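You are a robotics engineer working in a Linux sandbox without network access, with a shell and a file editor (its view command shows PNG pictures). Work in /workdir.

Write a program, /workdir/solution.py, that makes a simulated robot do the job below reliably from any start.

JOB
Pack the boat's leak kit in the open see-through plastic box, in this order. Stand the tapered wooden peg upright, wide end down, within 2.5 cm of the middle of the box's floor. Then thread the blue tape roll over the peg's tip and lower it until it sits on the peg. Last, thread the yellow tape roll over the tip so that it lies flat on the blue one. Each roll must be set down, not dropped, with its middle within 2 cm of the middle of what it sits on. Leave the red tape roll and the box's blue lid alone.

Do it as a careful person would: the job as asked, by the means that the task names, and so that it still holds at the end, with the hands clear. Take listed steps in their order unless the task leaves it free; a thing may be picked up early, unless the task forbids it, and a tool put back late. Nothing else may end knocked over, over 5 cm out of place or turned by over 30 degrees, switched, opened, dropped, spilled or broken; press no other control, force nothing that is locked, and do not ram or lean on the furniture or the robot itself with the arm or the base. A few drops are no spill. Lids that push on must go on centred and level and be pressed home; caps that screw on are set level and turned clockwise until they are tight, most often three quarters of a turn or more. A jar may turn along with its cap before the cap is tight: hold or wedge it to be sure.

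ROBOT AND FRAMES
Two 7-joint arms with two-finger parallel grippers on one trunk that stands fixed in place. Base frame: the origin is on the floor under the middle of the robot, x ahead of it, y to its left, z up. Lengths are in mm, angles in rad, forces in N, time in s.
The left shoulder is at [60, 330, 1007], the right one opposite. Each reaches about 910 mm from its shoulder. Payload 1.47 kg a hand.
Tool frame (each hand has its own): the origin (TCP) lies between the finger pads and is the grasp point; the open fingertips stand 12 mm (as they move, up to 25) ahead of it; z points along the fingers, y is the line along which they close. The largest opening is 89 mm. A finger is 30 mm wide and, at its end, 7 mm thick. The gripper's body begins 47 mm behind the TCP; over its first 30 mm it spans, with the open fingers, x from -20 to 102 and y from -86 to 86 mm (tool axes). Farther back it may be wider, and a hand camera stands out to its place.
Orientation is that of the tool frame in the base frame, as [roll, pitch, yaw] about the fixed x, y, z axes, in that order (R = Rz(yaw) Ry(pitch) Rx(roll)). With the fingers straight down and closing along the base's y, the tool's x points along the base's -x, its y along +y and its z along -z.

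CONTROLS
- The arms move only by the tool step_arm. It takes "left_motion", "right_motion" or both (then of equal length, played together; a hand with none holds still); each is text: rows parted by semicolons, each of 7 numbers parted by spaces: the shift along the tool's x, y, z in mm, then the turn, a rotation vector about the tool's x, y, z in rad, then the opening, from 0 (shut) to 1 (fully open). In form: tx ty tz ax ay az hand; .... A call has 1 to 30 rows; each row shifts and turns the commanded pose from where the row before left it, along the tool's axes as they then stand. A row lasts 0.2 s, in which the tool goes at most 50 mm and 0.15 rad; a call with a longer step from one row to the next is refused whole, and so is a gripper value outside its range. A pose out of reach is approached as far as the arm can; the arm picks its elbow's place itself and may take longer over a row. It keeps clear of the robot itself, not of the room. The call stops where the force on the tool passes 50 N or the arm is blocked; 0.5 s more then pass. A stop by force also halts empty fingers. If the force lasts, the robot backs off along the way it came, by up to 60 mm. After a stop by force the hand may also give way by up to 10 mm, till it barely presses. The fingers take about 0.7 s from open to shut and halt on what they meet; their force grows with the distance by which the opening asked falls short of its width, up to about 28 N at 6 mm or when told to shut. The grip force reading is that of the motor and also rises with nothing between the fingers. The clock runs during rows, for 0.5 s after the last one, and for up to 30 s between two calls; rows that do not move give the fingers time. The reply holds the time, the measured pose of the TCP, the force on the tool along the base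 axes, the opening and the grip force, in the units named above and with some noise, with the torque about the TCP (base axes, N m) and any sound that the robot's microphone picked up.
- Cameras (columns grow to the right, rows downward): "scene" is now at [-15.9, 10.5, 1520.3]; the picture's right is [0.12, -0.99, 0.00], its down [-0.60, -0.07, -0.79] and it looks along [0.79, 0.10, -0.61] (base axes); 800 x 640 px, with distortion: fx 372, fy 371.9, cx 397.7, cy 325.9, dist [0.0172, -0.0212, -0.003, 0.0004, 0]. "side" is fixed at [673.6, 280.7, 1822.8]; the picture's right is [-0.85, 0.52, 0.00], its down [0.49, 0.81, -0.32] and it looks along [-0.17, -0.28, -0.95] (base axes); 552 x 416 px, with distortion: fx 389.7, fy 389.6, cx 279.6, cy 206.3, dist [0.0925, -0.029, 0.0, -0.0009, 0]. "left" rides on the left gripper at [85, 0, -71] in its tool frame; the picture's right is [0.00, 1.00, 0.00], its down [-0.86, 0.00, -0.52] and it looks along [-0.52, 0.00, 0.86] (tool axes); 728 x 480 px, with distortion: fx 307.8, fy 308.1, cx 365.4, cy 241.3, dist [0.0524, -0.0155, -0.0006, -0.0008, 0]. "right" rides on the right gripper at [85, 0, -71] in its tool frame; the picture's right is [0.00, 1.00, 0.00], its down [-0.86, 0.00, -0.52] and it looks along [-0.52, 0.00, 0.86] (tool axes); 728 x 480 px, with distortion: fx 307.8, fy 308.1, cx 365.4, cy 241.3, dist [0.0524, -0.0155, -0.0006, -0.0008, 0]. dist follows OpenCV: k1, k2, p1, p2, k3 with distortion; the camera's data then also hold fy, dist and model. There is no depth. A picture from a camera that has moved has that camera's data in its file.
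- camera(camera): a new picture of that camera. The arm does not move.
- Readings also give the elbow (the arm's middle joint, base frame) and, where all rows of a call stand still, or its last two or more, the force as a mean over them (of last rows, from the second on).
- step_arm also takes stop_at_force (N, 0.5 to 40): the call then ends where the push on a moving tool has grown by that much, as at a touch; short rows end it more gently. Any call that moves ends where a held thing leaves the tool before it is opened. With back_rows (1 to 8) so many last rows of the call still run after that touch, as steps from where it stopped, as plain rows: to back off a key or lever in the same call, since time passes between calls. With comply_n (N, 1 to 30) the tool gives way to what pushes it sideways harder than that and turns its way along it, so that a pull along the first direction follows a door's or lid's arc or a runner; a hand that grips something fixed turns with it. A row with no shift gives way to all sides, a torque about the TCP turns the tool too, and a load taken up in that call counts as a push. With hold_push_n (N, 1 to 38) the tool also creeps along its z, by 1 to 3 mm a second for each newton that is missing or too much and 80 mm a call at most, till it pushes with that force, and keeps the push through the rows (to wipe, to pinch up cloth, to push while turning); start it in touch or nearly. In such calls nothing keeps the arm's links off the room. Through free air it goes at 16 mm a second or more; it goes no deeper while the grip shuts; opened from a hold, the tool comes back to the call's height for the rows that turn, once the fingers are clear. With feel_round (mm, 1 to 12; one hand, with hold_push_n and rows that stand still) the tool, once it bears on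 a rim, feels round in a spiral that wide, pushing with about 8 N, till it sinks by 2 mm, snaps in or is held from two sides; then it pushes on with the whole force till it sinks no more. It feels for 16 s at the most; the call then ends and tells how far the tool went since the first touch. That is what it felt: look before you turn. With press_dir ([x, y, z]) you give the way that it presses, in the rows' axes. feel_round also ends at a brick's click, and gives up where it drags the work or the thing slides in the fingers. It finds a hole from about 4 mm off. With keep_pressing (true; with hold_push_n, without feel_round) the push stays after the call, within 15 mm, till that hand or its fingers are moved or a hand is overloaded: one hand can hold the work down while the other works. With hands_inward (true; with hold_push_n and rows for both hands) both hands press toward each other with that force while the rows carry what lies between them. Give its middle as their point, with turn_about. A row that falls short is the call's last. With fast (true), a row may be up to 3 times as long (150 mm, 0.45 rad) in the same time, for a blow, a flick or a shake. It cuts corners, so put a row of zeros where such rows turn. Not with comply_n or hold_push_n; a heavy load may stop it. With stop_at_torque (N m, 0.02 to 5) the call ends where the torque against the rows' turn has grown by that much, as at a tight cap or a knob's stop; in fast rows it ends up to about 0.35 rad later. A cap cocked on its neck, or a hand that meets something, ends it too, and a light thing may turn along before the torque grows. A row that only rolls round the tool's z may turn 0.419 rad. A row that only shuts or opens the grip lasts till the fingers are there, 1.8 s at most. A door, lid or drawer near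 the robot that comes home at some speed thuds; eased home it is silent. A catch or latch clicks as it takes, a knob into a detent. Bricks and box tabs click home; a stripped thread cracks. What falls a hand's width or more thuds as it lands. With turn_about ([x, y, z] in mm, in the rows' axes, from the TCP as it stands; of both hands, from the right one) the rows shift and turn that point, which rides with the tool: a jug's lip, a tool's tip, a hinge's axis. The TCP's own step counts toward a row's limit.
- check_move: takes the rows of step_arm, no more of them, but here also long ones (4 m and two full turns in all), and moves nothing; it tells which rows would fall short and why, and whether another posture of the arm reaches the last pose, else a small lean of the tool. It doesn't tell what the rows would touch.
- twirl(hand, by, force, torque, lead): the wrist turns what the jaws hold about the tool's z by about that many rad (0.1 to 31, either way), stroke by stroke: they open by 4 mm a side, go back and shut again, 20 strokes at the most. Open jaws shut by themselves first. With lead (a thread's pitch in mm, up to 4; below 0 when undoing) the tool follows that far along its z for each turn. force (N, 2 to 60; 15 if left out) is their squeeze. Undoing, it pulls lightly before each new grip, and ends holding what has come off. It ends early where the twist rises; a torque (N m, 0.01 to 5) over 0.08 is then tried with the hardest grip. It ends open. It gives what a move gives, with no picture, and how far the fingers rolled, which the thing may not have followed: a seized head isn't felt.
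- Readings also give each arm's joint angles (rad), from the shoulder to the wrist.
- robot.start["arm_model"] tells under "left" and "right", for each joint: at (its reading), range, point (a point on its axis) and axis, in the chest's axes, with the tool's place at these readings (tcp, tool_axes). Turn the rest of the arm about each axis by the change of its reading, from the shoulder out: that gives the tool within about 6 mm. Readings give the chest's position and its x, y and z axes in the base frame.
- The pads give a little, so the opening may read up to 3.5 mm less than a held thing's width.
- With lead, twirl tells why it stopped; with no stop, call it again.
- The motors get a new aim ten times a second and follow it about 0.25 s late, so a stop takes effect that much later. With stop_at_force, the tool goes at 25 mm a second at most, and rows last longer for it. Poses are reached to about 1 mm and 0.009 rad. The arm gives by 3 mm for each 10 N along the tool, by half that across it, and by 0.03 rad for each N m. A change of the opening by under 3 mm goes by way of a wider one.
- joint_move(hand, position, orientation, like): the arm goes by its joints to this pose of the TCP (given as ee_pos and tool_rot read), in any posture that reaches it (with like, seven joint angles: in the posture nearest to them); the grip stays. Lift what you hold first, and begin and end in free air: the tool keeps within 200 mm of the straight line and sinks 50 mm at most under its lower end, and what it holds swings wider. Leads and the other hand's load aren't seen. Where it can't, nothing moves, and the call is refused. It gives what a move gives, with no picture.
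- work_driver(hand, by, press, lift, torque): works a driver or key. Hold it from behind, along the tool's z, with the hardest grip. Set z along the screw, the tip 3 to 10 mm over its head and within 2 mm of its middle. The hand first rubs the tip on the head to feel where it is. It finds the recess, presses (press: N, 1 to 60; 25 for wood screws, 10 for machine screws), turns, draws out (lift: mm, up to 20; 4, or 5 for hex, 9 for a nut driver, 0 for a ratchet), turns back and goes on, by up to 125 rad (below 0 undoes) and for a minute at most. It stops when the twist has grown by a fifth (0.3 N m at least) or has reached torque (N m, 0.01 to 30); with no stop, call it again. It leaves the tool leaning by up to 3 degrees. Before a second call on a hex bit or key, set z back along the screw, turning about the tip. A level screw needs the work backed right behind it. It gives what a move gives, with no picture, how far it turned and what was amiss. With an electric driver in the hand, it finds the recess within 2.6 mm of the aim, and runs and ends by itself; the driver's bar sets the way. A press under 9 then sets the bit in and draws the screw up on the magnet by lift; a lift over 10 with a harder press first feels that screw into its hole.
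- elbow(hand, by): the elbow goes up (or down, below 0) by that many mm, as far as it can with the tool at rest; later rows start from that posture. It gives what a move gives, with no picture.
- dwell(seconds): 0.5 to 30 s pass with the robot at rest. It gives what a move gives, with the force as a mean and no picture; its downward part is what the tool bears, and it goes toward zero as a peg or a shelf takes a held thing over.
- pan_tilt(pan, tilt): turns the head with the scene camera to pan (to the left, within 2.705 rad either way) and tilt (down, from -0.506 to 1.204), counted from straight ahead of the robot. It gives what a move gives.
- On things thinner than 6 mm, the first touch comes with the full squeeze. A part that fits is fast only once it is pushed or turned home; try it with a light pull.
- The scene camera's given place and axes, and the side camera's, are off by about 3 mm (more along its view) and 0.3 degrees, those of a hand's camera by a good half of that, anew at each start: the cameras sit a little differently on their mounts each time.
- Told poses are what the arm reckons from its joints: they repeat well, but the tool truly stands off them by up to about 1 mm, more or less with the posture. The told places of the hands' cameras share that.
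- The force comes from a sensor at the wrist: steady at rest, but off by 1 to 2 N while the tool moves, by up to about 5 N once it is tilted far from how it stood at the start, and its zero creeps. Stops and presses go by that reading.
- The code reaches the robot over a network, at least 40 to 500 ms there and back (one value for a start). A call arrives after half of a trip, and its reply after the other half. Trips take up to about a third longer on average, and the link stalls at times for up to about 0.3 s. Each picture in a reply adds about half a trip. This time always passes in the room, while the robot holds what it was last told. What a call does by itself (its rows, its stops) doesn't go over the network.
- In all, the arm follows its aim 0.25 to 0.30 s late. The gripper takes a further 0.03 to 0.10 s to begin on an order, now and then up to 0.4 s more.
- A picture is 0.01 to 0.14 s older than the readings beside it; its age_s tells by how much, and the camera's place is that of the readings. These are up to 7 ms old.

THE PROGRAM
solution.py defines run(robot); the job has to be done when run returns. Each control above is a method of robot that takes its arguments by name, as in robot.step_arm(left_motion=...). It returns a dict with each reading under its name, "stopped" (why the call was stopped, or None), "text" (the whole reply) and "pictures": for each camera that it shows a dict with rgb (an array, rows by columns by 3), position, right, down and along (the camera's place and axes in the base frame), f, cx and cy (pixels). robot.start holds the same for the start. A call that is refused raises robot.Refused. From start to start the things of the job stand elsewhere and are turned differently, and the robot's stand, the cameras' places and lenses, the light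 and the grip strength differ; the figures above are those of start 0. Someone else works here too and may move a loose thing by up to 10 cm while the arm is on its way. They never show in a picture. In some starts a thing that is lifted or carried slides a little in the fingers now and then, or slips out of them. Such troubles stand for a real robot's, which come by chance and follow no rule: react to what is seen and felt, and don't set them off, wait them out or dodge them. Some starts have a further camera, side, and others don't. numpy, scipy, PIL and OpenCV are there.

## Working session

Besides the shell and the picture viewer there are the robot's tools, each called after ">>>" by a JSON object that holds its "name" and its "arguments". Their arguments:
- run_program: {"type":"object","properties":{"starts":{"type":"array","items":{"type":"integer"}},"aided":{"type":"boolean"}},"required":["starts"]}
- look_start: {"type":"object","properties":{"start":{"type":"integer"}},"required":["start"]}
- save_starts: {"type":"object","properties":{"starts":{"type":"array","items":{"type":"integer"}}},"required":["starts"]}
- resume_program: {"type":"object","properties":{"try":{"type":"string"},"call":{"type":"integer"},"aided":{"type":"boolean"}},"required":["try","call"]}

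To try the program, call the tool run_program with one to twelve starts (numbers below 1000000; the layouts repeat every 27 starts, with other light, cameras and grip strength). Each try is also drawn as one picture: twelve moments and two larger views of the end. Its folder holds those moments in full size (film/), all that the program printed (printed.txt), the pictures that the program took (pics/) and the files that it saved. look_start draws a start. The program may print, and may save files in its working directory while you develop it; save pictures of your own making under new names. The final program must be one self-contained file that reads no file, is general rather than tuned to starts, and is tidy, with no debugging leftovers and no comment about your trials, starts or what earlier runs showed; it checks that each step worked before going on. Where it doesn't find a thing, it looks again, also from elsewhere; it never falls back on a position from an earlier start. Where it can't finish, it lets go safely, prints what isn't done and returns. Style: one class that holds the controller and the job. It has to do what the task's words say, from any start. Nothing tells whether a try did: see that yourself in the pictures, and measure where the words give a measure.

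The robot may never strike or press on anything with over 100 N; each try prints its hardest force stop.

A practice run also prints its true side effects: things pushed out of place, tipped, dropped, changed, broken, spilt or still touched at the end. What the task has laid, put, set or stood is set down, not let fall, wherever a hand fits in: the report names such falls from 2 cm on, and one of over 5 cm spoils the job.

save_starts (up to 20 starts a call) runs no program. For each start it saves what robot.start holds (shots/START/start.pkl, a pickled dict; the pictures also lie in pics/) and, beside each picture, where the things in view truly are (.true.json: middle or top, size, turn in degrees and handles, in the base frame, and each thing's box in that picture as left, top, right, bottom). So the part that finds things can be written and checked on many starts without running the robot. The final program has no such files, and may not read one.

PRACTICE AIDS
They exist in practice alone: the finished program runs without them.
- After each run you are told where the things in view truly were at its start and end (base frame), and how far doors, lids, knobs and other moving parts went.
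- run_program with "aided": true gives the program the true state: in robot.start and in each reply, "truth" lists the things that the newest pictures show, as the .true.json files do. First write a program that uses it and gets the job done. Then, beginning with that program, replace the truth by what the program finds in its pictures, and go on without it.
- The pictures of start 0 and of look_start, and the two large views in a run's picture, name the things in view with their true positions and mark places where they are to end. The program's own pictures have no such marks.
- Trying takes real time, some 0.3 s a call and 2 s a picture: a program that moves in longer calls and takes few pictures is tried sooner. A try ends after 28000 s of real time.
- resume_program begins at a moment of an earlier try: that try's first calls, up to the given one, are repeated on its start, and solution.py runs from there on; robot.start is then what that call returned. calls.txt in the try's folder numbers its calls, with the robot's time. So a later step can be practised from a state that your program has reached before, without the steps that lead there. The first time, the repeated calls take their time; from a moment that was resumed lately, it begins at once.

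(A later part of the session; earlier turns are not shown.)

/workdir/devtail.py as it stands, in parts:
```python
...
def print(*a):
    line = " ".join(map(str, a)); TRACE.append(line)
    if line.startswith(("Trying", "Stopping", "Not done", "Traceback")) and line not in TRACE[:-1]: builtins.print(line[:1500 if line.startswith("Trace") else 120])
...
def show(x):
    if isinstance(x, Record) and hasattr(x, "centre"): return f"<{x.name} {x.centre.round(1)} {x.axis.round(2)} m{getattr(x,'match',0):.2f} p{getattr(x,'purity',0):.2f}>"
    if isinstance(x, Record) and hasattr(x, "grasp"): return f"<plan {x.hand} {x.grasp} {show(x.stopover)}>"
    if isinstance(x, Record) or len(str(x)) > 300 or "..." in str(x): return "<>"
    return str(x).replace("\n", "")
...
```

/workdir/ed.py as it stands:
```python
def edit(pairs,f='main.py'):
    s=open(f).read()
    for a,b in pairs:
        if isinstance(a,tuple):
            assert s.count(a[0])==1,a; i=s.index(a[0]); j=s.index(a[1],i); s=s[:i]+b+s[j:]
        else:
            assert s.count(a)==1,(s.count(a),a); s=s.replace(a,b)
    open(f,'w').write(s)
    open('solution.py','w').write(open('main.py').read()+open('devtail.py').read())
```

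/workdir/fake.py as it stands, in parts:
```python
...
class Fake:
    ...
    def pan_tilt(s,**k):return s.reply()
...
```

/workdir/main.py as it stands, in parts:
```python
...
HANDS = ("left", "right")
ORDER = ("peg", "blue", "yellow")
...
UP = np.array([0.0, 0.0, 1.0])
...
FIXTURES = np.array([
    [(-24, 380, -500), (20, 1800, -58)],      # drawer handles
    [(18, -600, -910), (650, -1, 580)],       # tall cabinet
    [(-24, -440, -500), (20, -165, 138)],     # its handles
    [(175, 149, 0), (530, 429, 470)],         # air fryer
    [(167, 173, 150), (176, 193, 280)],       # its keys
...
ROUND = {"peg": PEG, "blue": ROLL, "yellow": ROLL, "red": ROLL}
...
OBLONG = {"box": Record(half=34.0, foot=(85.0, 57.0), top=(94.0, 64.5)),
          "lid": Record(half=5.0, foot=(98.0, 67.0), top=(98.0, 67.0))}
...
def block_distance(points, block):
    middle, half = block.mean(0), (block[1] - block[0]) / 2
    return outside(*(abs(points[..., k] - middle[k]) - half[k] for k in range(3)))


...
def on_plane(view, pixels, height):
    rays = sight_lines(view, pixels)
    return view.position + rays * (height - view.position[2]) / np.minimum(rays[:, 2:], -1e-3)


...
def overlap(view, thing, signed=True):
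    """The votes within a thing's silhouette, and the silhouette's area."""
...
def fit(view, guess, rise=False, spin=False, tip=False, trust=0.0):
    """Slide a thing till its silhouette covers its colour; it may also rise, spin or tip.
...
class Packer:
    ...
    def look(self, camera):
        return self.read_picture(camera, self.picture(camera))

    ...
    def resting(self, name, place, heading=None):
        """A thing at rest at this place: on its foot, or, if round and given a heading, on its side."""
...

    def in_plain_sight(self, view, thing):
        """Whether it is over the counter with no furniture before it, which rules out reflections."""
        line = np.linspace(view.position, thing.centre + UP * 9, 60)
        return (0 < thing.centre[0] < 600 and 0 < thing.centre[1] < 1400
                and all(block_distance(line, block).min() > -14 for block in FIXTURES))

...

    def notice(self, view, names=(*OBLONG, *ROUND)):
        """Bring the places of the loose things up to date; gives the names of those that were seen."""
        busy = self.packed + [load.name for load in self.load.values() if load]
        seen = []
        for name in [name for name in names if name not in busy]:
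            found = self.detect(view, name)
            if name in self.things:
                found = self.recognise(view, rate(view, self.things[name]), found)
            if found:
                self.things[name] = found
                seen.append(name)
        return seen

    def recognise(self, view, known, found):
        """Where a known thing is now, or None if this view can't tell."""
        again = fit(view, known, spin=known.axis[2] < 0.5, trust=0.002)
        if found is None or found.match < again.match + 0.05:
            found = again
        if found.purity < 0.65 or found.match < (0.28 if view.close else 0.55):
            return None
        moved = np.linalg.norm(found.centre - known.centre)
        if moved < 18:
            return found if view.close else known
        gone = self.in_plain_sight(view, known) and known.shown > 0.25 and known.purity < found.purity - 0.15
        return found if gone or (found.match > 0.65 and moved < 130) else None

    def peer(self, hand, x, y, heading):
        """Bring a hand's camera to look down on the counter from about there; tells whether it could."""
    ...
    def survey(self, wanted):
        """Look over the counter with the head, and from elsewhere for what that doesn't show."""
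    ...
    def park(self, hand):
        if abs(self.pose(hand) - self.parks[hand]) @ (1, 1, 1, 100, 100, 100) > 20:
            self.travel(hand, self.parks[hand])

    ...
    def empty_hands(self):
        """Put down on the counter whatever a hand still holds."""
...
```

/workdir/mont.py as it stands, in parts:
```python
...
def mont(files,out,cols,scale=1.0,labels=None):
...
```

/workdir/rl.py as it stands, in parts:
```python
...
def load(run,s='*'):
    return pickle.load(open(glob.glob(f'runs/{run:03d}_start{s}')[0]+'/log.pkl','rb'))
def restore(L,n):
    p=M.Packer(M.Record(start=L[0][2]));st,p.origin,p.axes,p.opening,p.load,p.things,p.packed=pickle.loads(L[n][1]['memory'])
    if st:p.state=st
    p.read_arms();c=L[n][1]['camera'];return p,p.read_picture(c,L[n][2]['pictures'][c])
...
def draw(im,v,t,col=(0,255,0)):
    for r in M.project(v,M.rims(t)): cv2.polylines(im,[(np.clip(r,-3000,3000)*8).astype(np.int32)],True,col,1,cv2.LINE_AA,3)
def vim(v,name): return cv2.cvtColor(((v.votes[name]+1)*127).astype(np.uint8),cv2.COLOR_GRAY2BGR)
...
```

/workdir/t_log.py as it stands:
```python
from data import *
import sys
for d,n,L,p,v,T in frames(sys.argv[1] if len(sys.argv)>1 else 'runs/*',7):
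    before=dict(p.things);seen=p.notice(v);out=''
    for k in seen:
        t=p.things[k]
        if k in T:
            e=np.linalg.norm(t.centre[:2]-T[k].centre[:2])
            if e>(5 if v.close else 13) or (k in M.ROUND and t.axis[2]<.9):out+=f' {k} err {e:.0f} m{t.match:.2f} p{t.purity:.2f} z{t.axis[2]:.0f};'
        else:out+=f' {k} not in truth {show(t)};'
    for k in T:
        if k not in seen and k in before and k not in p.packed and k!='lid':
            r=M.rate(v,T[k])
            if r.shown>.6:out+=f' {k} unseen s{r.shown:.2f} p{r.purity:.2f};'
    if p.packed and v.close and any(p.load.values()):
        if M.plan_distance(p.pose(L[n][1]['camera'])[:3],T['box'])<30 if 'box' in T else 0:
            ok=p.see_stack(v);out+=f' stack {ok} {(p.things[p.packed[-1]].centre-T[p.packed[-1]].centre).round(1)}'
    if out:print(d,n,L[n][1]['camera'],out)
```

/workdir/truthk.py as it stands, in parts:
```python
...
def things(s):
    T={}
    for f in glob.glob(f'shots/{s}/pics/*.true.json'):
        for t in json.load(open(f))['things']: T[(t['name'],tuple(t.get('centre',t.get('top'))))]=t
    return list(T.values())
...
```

View /workdir/viz/a.png

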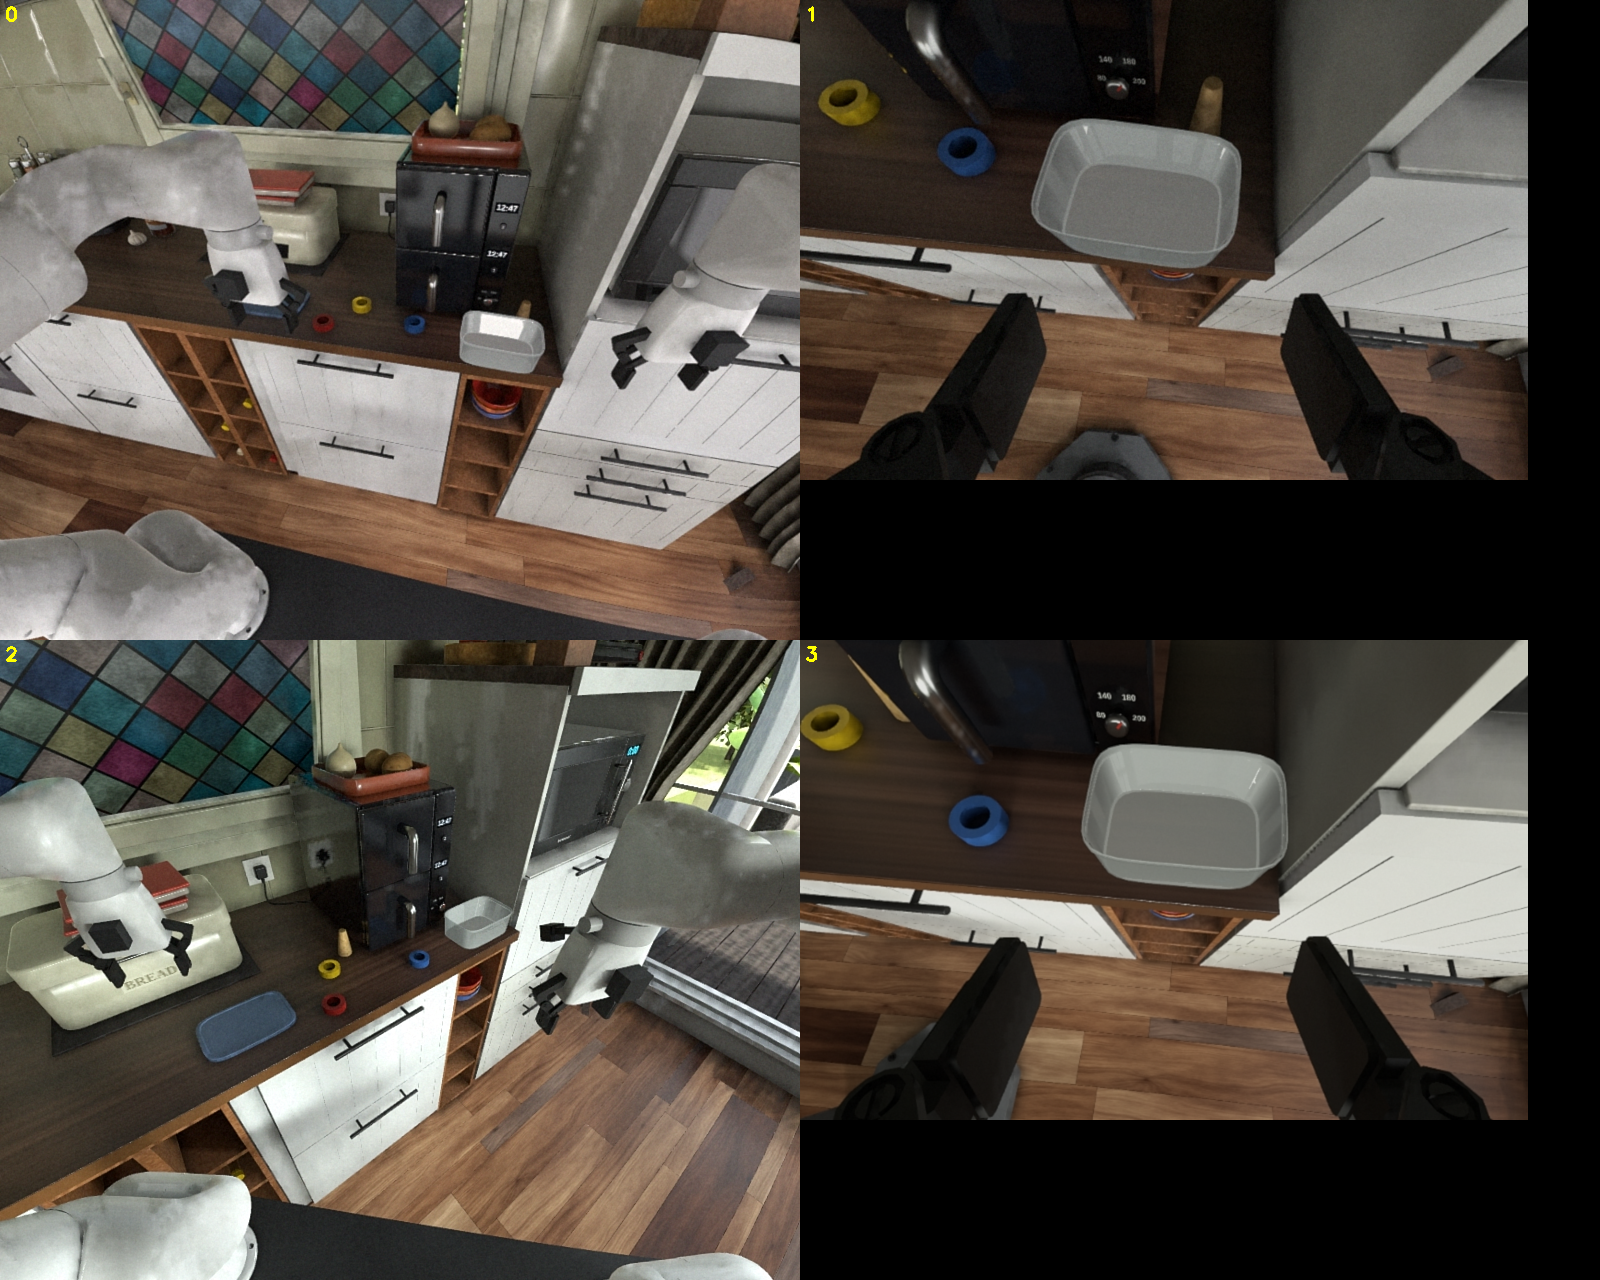

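```bash
cd /workdir && cp main.py main_v8.py && python - <<'E'
from ed import edit
edit([
(('    def in_plain_sight(self','    def notice(self'),'''    def sight_gap(self, view, thing):
        """How far the line of sight to a thing stays from the furniture; well below 0 for a reflection."""
        if not (0 < thing.centre[0] < 600 and 0 < thing.centre[1] < 1400):
            return -np.inf
        line = np.linspace(view.position, thing.centre + UP * 9, 60)
        return min(block_distance(line, block).min() for block in FIXTURES)

    def fit_patch(self, view, name, middle, size, headings):
        """Fits of a thing to a patch of its colour, one for each way to rest that is plausible."""
        fits = []
        for heading in headings:
            guess = self.resting(name, (0, 0), heading)
            guess = self.resting(name, on_plane(view, middle, guess.centre[2])[0], heading)
            if self.sight_gap(view, guess) > -14 and 0.15 < size / max(overlap(view, guess)[1], 40) < 3:
                found = fit(view, guess, spin=heading is not None)
                found.explained = found.area * (found.match + found.shown) / 2 / size
                found.match *= min(1.0, found.area / size)
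                fits += [found] if self.sight_gap(view, found) > -14 else []
        return fits

    def detect(self, view, name):
        """The best fit of a thing to the patches of its colour, or None."""
        _, _, stats, middles = cv2.connectedComponentsWithStats((view.votes[name] > 0.3).astype(np.uint8))
        fits = []
        for k in 1 + np.argsort(-stats[1:, cv2.CC_STAT_AREA])[:25]:
            patch = (view, name, middles[k], stats[k, cv2.CC_STAT_AREA])
            upright = self.fit_patch(*patch, np.radians([30, 90, 150]) if name in OBLONG else [None])
            fits += upright
            if name in ROUND and not any(found.purity > 0.8 and found.explained > 0.75 for found in upright):
                for found in self.fit_patch(*patch, np.radians(np.arange(0, 180 if ROUND[name].hole else 360, 60))):
                    found.match -= 0.08
                    fits += [found] if found.match > 0.4 else []
        return max((found for found in fits if found.match > 0.2), key=lambda found: found.match, default=None)

'''),
('''        if moved < 18:
            return found if view.close else known
        gone = self.in_plain_sight(view, known) and known.shown''','''        if moved < 18:
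            return found if view.close and found.match > min(0.5, known.match + 0.1) else known
        gone = self.sight_gap(view, known) > 10 and known.shown'''),
])
E
OMP_NUM_THREADS=1 timeout 560 python t_log.py 'runs/008*'
```

```text
008_start0 6 right  peg err 6 m1.00 p1.00 z1; blue err 10 m0.98 p0.99 z1; yellow err 14 m0.73 p0.89 z1;
008_start0 8 right  blue err 6 m1.00 p1.00 z1; yellow err 6 m0.69 p1.00 z1;
008_start0 10 right  blue err 5 m0.99 p1.00 z1;
008_start0 12 right  blue err 5 m1.00 p1.00 z1;
008_start0 32 right  lid err 5 m0.46 p0.99 z0; yellow err 5 m1.00 p1.00 z1;
008_start0 35 right  yellow err 5 m1.00 p1.00 z1;
008_start0 40 right  stack True [ 3.  -0.9  0. ]
008_start0 42 right  stack True [-0.1 -0.8  0. ]
008_start0 73 right  red err 5 m1.00 p1.00 z1;
008_start0 78 right  stack True [ 1.5 -0.5  0.4]
008_start0 80 right  stack False [ 1.2 -0.5  0.4]
008_start10 29 left  lid err 6 m0.37 p0.99 z0;
008_start10 55 right  stack True [-2.2 -1.4 -0. ]
008_start10 57 right  stack True [-2.4  0.6 -0. ]
008_start10 93 left  stack True [ 0.2 -3.3 -1.5]
008_start10 95 left  stack False [-0.3 -3.2 -1.5]
008_start15 6 right  yellow err 6 m0.46 p0.99 z1;
008_start15 9 left  lid err 44 m0.43 p0.99 z0;
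008_start15 32 left  lid not in truth <lid [137.2 774.9   5. ] [0.02 1.   0.  ] m0.41>; yellow err 13 m0.60 p0.93 z1; red err 5 m0.81 p0.91 z1;
008_start15 60 scene  box err 843 m0.91 p0.99 z0;
008_start15 62 left  stack True [ 1.2 -4.4 -0. ]
008_start15 64 left  stack True [ 1.  -1.7 -0. ]
008_start15 83 left  stack True [ 0.3 -2.5 -3.9]
008_start15 85 left  stack False [-0.  -2.4 -3.9]
008_start18 4 scene  peg err 72 m0.73 p0.92 z-0;
008_start18 6 right  peg err 44 m0.94 p0.98 z-0; blue err 6 m0.98 p0.99 z1; yellow err 6 m0.99 p1.00 z1;
008_start21 5 scene  box not in truth <box [ 89.  101.5  34. ] [0.01 1.   0.  ] m0.71>;
008_start21 7 right  blue err 6 m1.00 p1.00 z1; yellow err 9 m1.00 p1.00 z1; peg unseen s0.98 p-0.73;
008_start8 4 scene  box not in truth <box [ 67.2 188.1  34. ] [-0.22  0.98  0.  ] m0.96>; lid not in truth <lid [134.4 785.    5. ] [0.01 1.   0.  ] m0.91>; red not in truth <red [ 63.  604.4   9. ] [0. 0. 1.] m0.73>;
008_start8 6 right  peg err 5 m1.00 p1.00 z1; blue err 6 m0.79 p0.89 z1;
008_start8 8 right  peg err 15 m1.00 p1.00 z1; yellow err 5 m1.00 p1.00 z1;
008_start8 10 right  yellow err 6 m1.00 p1.00 z1; red err 7 m0.62 p1.00 z1;
008_start8 12 right  blue err 7 m0.99 p1.00 z1;
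008_start8 15 right  box err 5 m0.26 p0.87 z0;
008_start8 18 scene  lid not in truth <lid [134.3 784.5   5. ] [0.02 1.   0.  ] m0.89>;
008_start8 20 right  box err 5 m0.46 p0.82 z0;
008_start8 32 right  lid err 8 m0.28 p1.00 z0; red err 7 m0.26 p0.89 z1;
008_start8 34 right  lid err 6 m0.36 p1.00 z0;
008_start8 42 right  stack True [-1.1  0.5  0. ]
008_start8 43 right  stack True [-1.1  0.9  0. ]
008_start8 63 right  stack True [-0.8  1.2  0. ]
008_start8 65 right  stack False [-1.4  1.3  0. ]
008_start8 82 right  stack True [-0.2  1.6  0.1]
008_start8 84 right  stack False [-0.2  1.5  0.1]
```

```bash
cd /workdir && python - <<'E'
from data import *
ims=[]
for s,n,name in((18,4,'peg'),(18,6,'peg'),(15,60,'box'),(8,8,'peg')):
    L=load(8,s);p,v=restore(L,n)
    _, _, stats, middles = cv2.connectedComponentsWithStats((v.votes[name] > 0.3).astype(np.uint8))
    im=vim(v,name)
    for k in 1+np.argsort(-stats[1:,4])[:25]:
        for f in p.fit_patch(v,name,middles[k],stats[k,4],[None] if name=='peg' else [1.57]):
            print(s,n,show(f),f.purity,f.explained,stats[k]);draw(im,v,f)
    ims.append(im)
mont(ims,'viz/a.png',2,1,list(range(4)))
E
```

```text
18 4 <peg [190.3  80.9  37.5] [0. 0. 1.] m0.45> 0.7245807347346398 0.8064028952662314 [516 299  17  18 219]
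18 4 <peg [139.4 509.4  37.5] [0. 0. 1.] m-0.10> -0.2924149371602226 0.326409535621218 [350 294  24  23 111]
18 6 <peg [186.   87.   37.5] [0. 0. 1.] m0.79> 0.9178948711114201 0.8894370130414859 [ 390   75   35   60 1493]
18 6 <peg [123.6 476.8  37.5] [0. 0. 1.] m0.18> 0.3505301408976042 0.7577106695915208 [  16   81   79   71 1237]
15 60 <box [38.6 93.4 34. ] [-0.7   0.71  0.  ] m0.39> 0.7315911582138126 0.969255152309748 [ 485  313   89   62 2578]
8 8 <peg [ 75.8 345.2  37.5] [0. 0. 1.] m0.88> 0.99969569515538 0.8762595320819437 [ 295  131   66   71 3419]
8 8 <peg [ 63.4 503.1  37.5] [0. 0. 1.] m0.13> 0.4160587617924266 0.9348149281231699 [   0  172  142   90 1881]
```

View /workdir/viz/a.png

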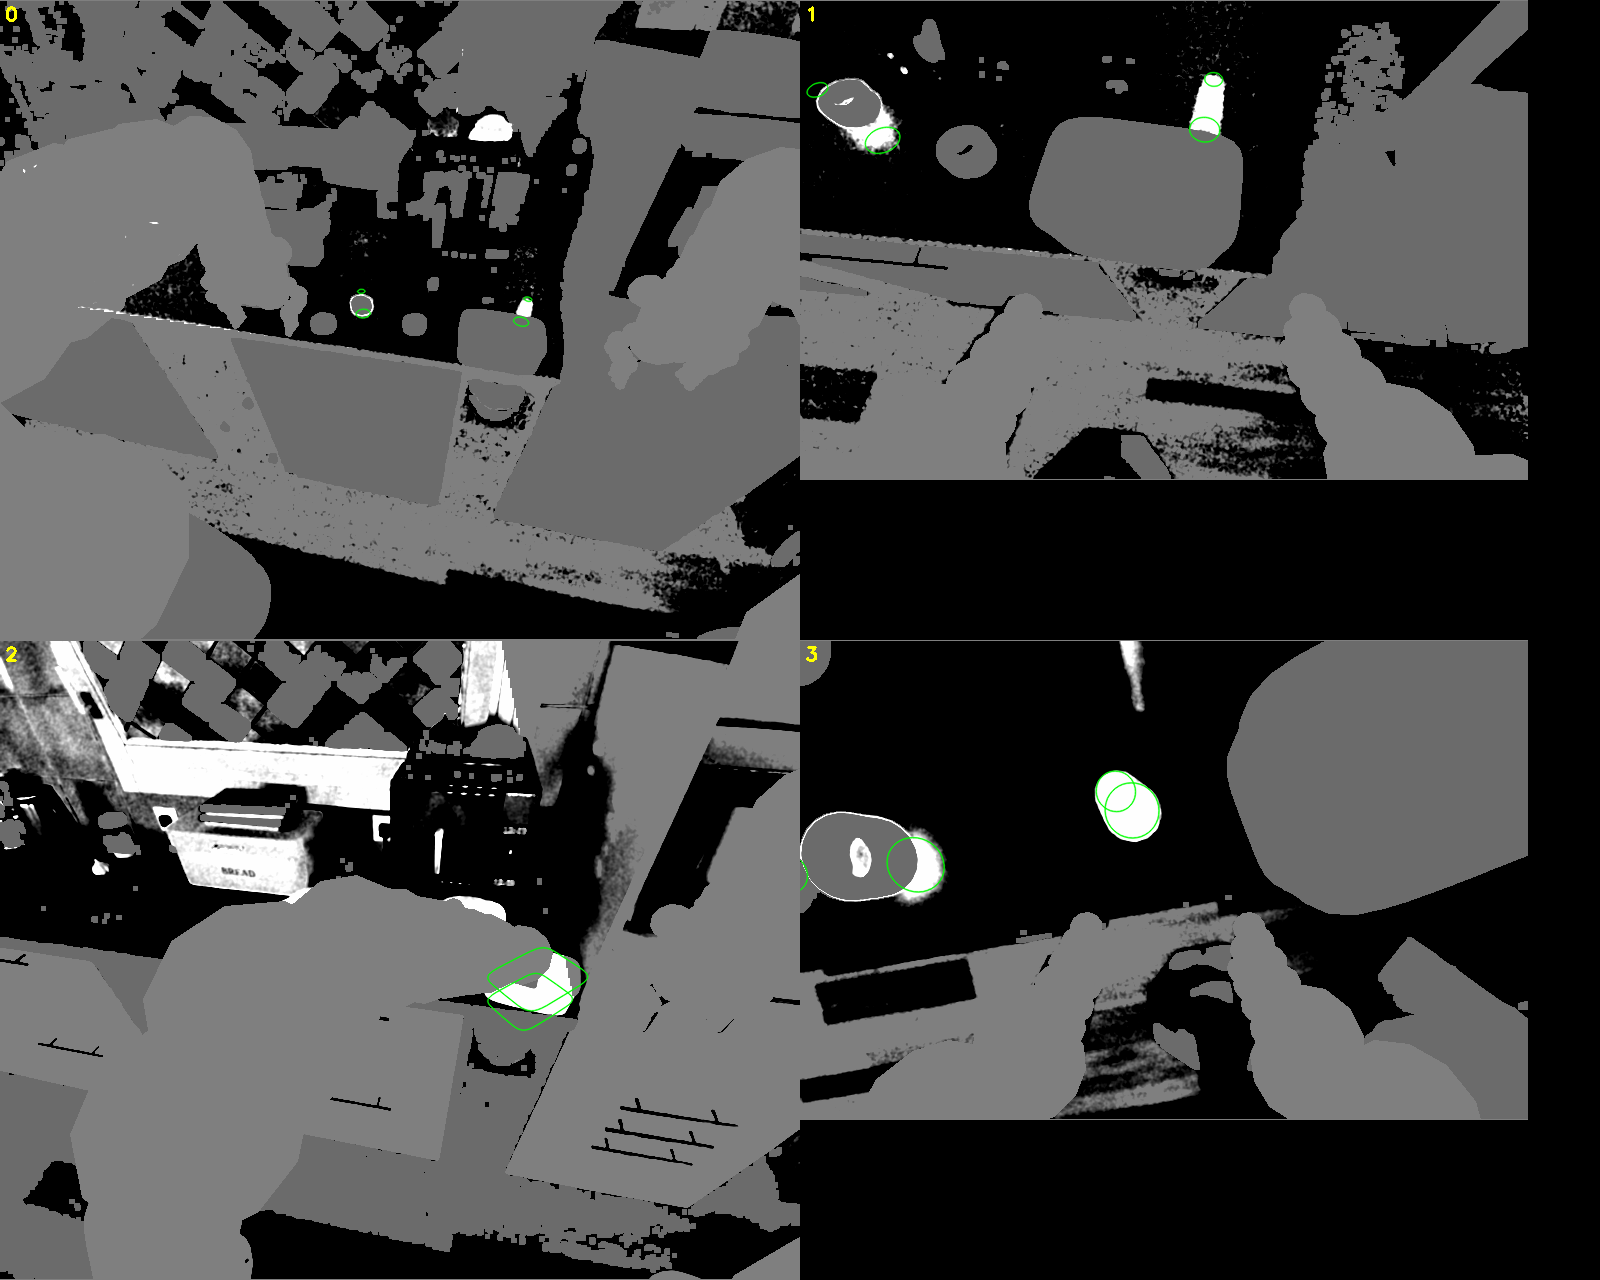

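```bash
cd /workdir && python - <<'E'
from ed import edit
edit([
('found.purity > 0.8 and found.explained > 0.75','found.purity > 0.65 and found.explained > 0.75'),
('fits += [found] if found.match > 0.4 else []','fits += [found] if found.match > 0.55 else []'),
('''        if found is None or found.match < again.match + 0.05:
''','''        if found is None or (found.match < again.match + 0.05 and np.linalg.norm(again.centre - known.centre) < 18):
'''),
(('    def survey(self, wanted)','    def see_load'),'''    def survey(self, wanted):
        """Look over the counter with the head, then with the hands till they have shown what is wanted."""
        def promise(lookout):
            return min((abs(self.things[name].centre[1] - lookout[1]) for name in unsure if name in self.things),
                       default=0)

        for hand in HANDS:
            self.park(hand)
        toward = self.origin + self.axes @ (120, 380, 0) - self.robot.start["pictures"]["scene"]["position"]
        self.state = self.robot.pan_tilt(pan=float(np.arctan2(toward[1], toward[0])),
                                         tilt=float(np.arctan2(-toward[2], np.hypot(*toward[:2]))))
        unsure, lookouts = set(wanted), list(LOOKOUTS)
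        if unsure - set(self.notice(self.look("scene"))) and "side" in self.robot.start["pictures"]:
            self.notice(self.look("side"))
        while unsure and lookouts:
            lookout = min(lookouts, key=promise)
            lookouts.remove(lookout)
            for hand in HANDS if lookout[1] > 400 else HANDS[::-1]:
                self.park(HANDS[hand == "left"])
                if self.peer(hand, *lookout):
                    unsure -= set(self.notice(self.look(hand)))
                    break
        if unsure - set(self.things):
            raise LookupError("not found: " + ", ".join(unsure - set(self.things)))

'''),
('''NO_WAY = 1000.0                                   # cost of what can't be done
''','''NO_WAY = 1000.0                                   # cost of what can't be done
LOOKOUTS = ((-20, 100, 0.0), (-40, 330, 0.0), (60, 580, -0.3), (60, 850, 0.0))    # x, y, heading
'''),
('''        if name not in self.things or "box" not in self.things:
            self.survey(["box", name])
''','''        if in_doubt or name not in self.things or "box" not in self.things:
            self.survey([name] + ["box"] * ("box" not in self.things))
'''),
('def take_step(self):','def take_step(self, in_doubt):'),
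('''            for _ in range(16):
                try:
                    self.empty_hands()
                    self.take_step()
                except RuntimeError as trouble:
                    print("Trying again:", trouble)
                if len(self.packed) == len(ORDER):
''','''            failures = 0
            for _ in range(20):
                try:
                    self.empty_hands()
                    self.take_step(in_doubt=failures > 0)
                    failures = 0
                except RuntimeError as trouble:
                    print("Trying again:", trouble)
                    failures += 1
                if len(self.packed) == len(ORDER) or failures > 4:
'''),
])
E
```

```text
(no output)
```

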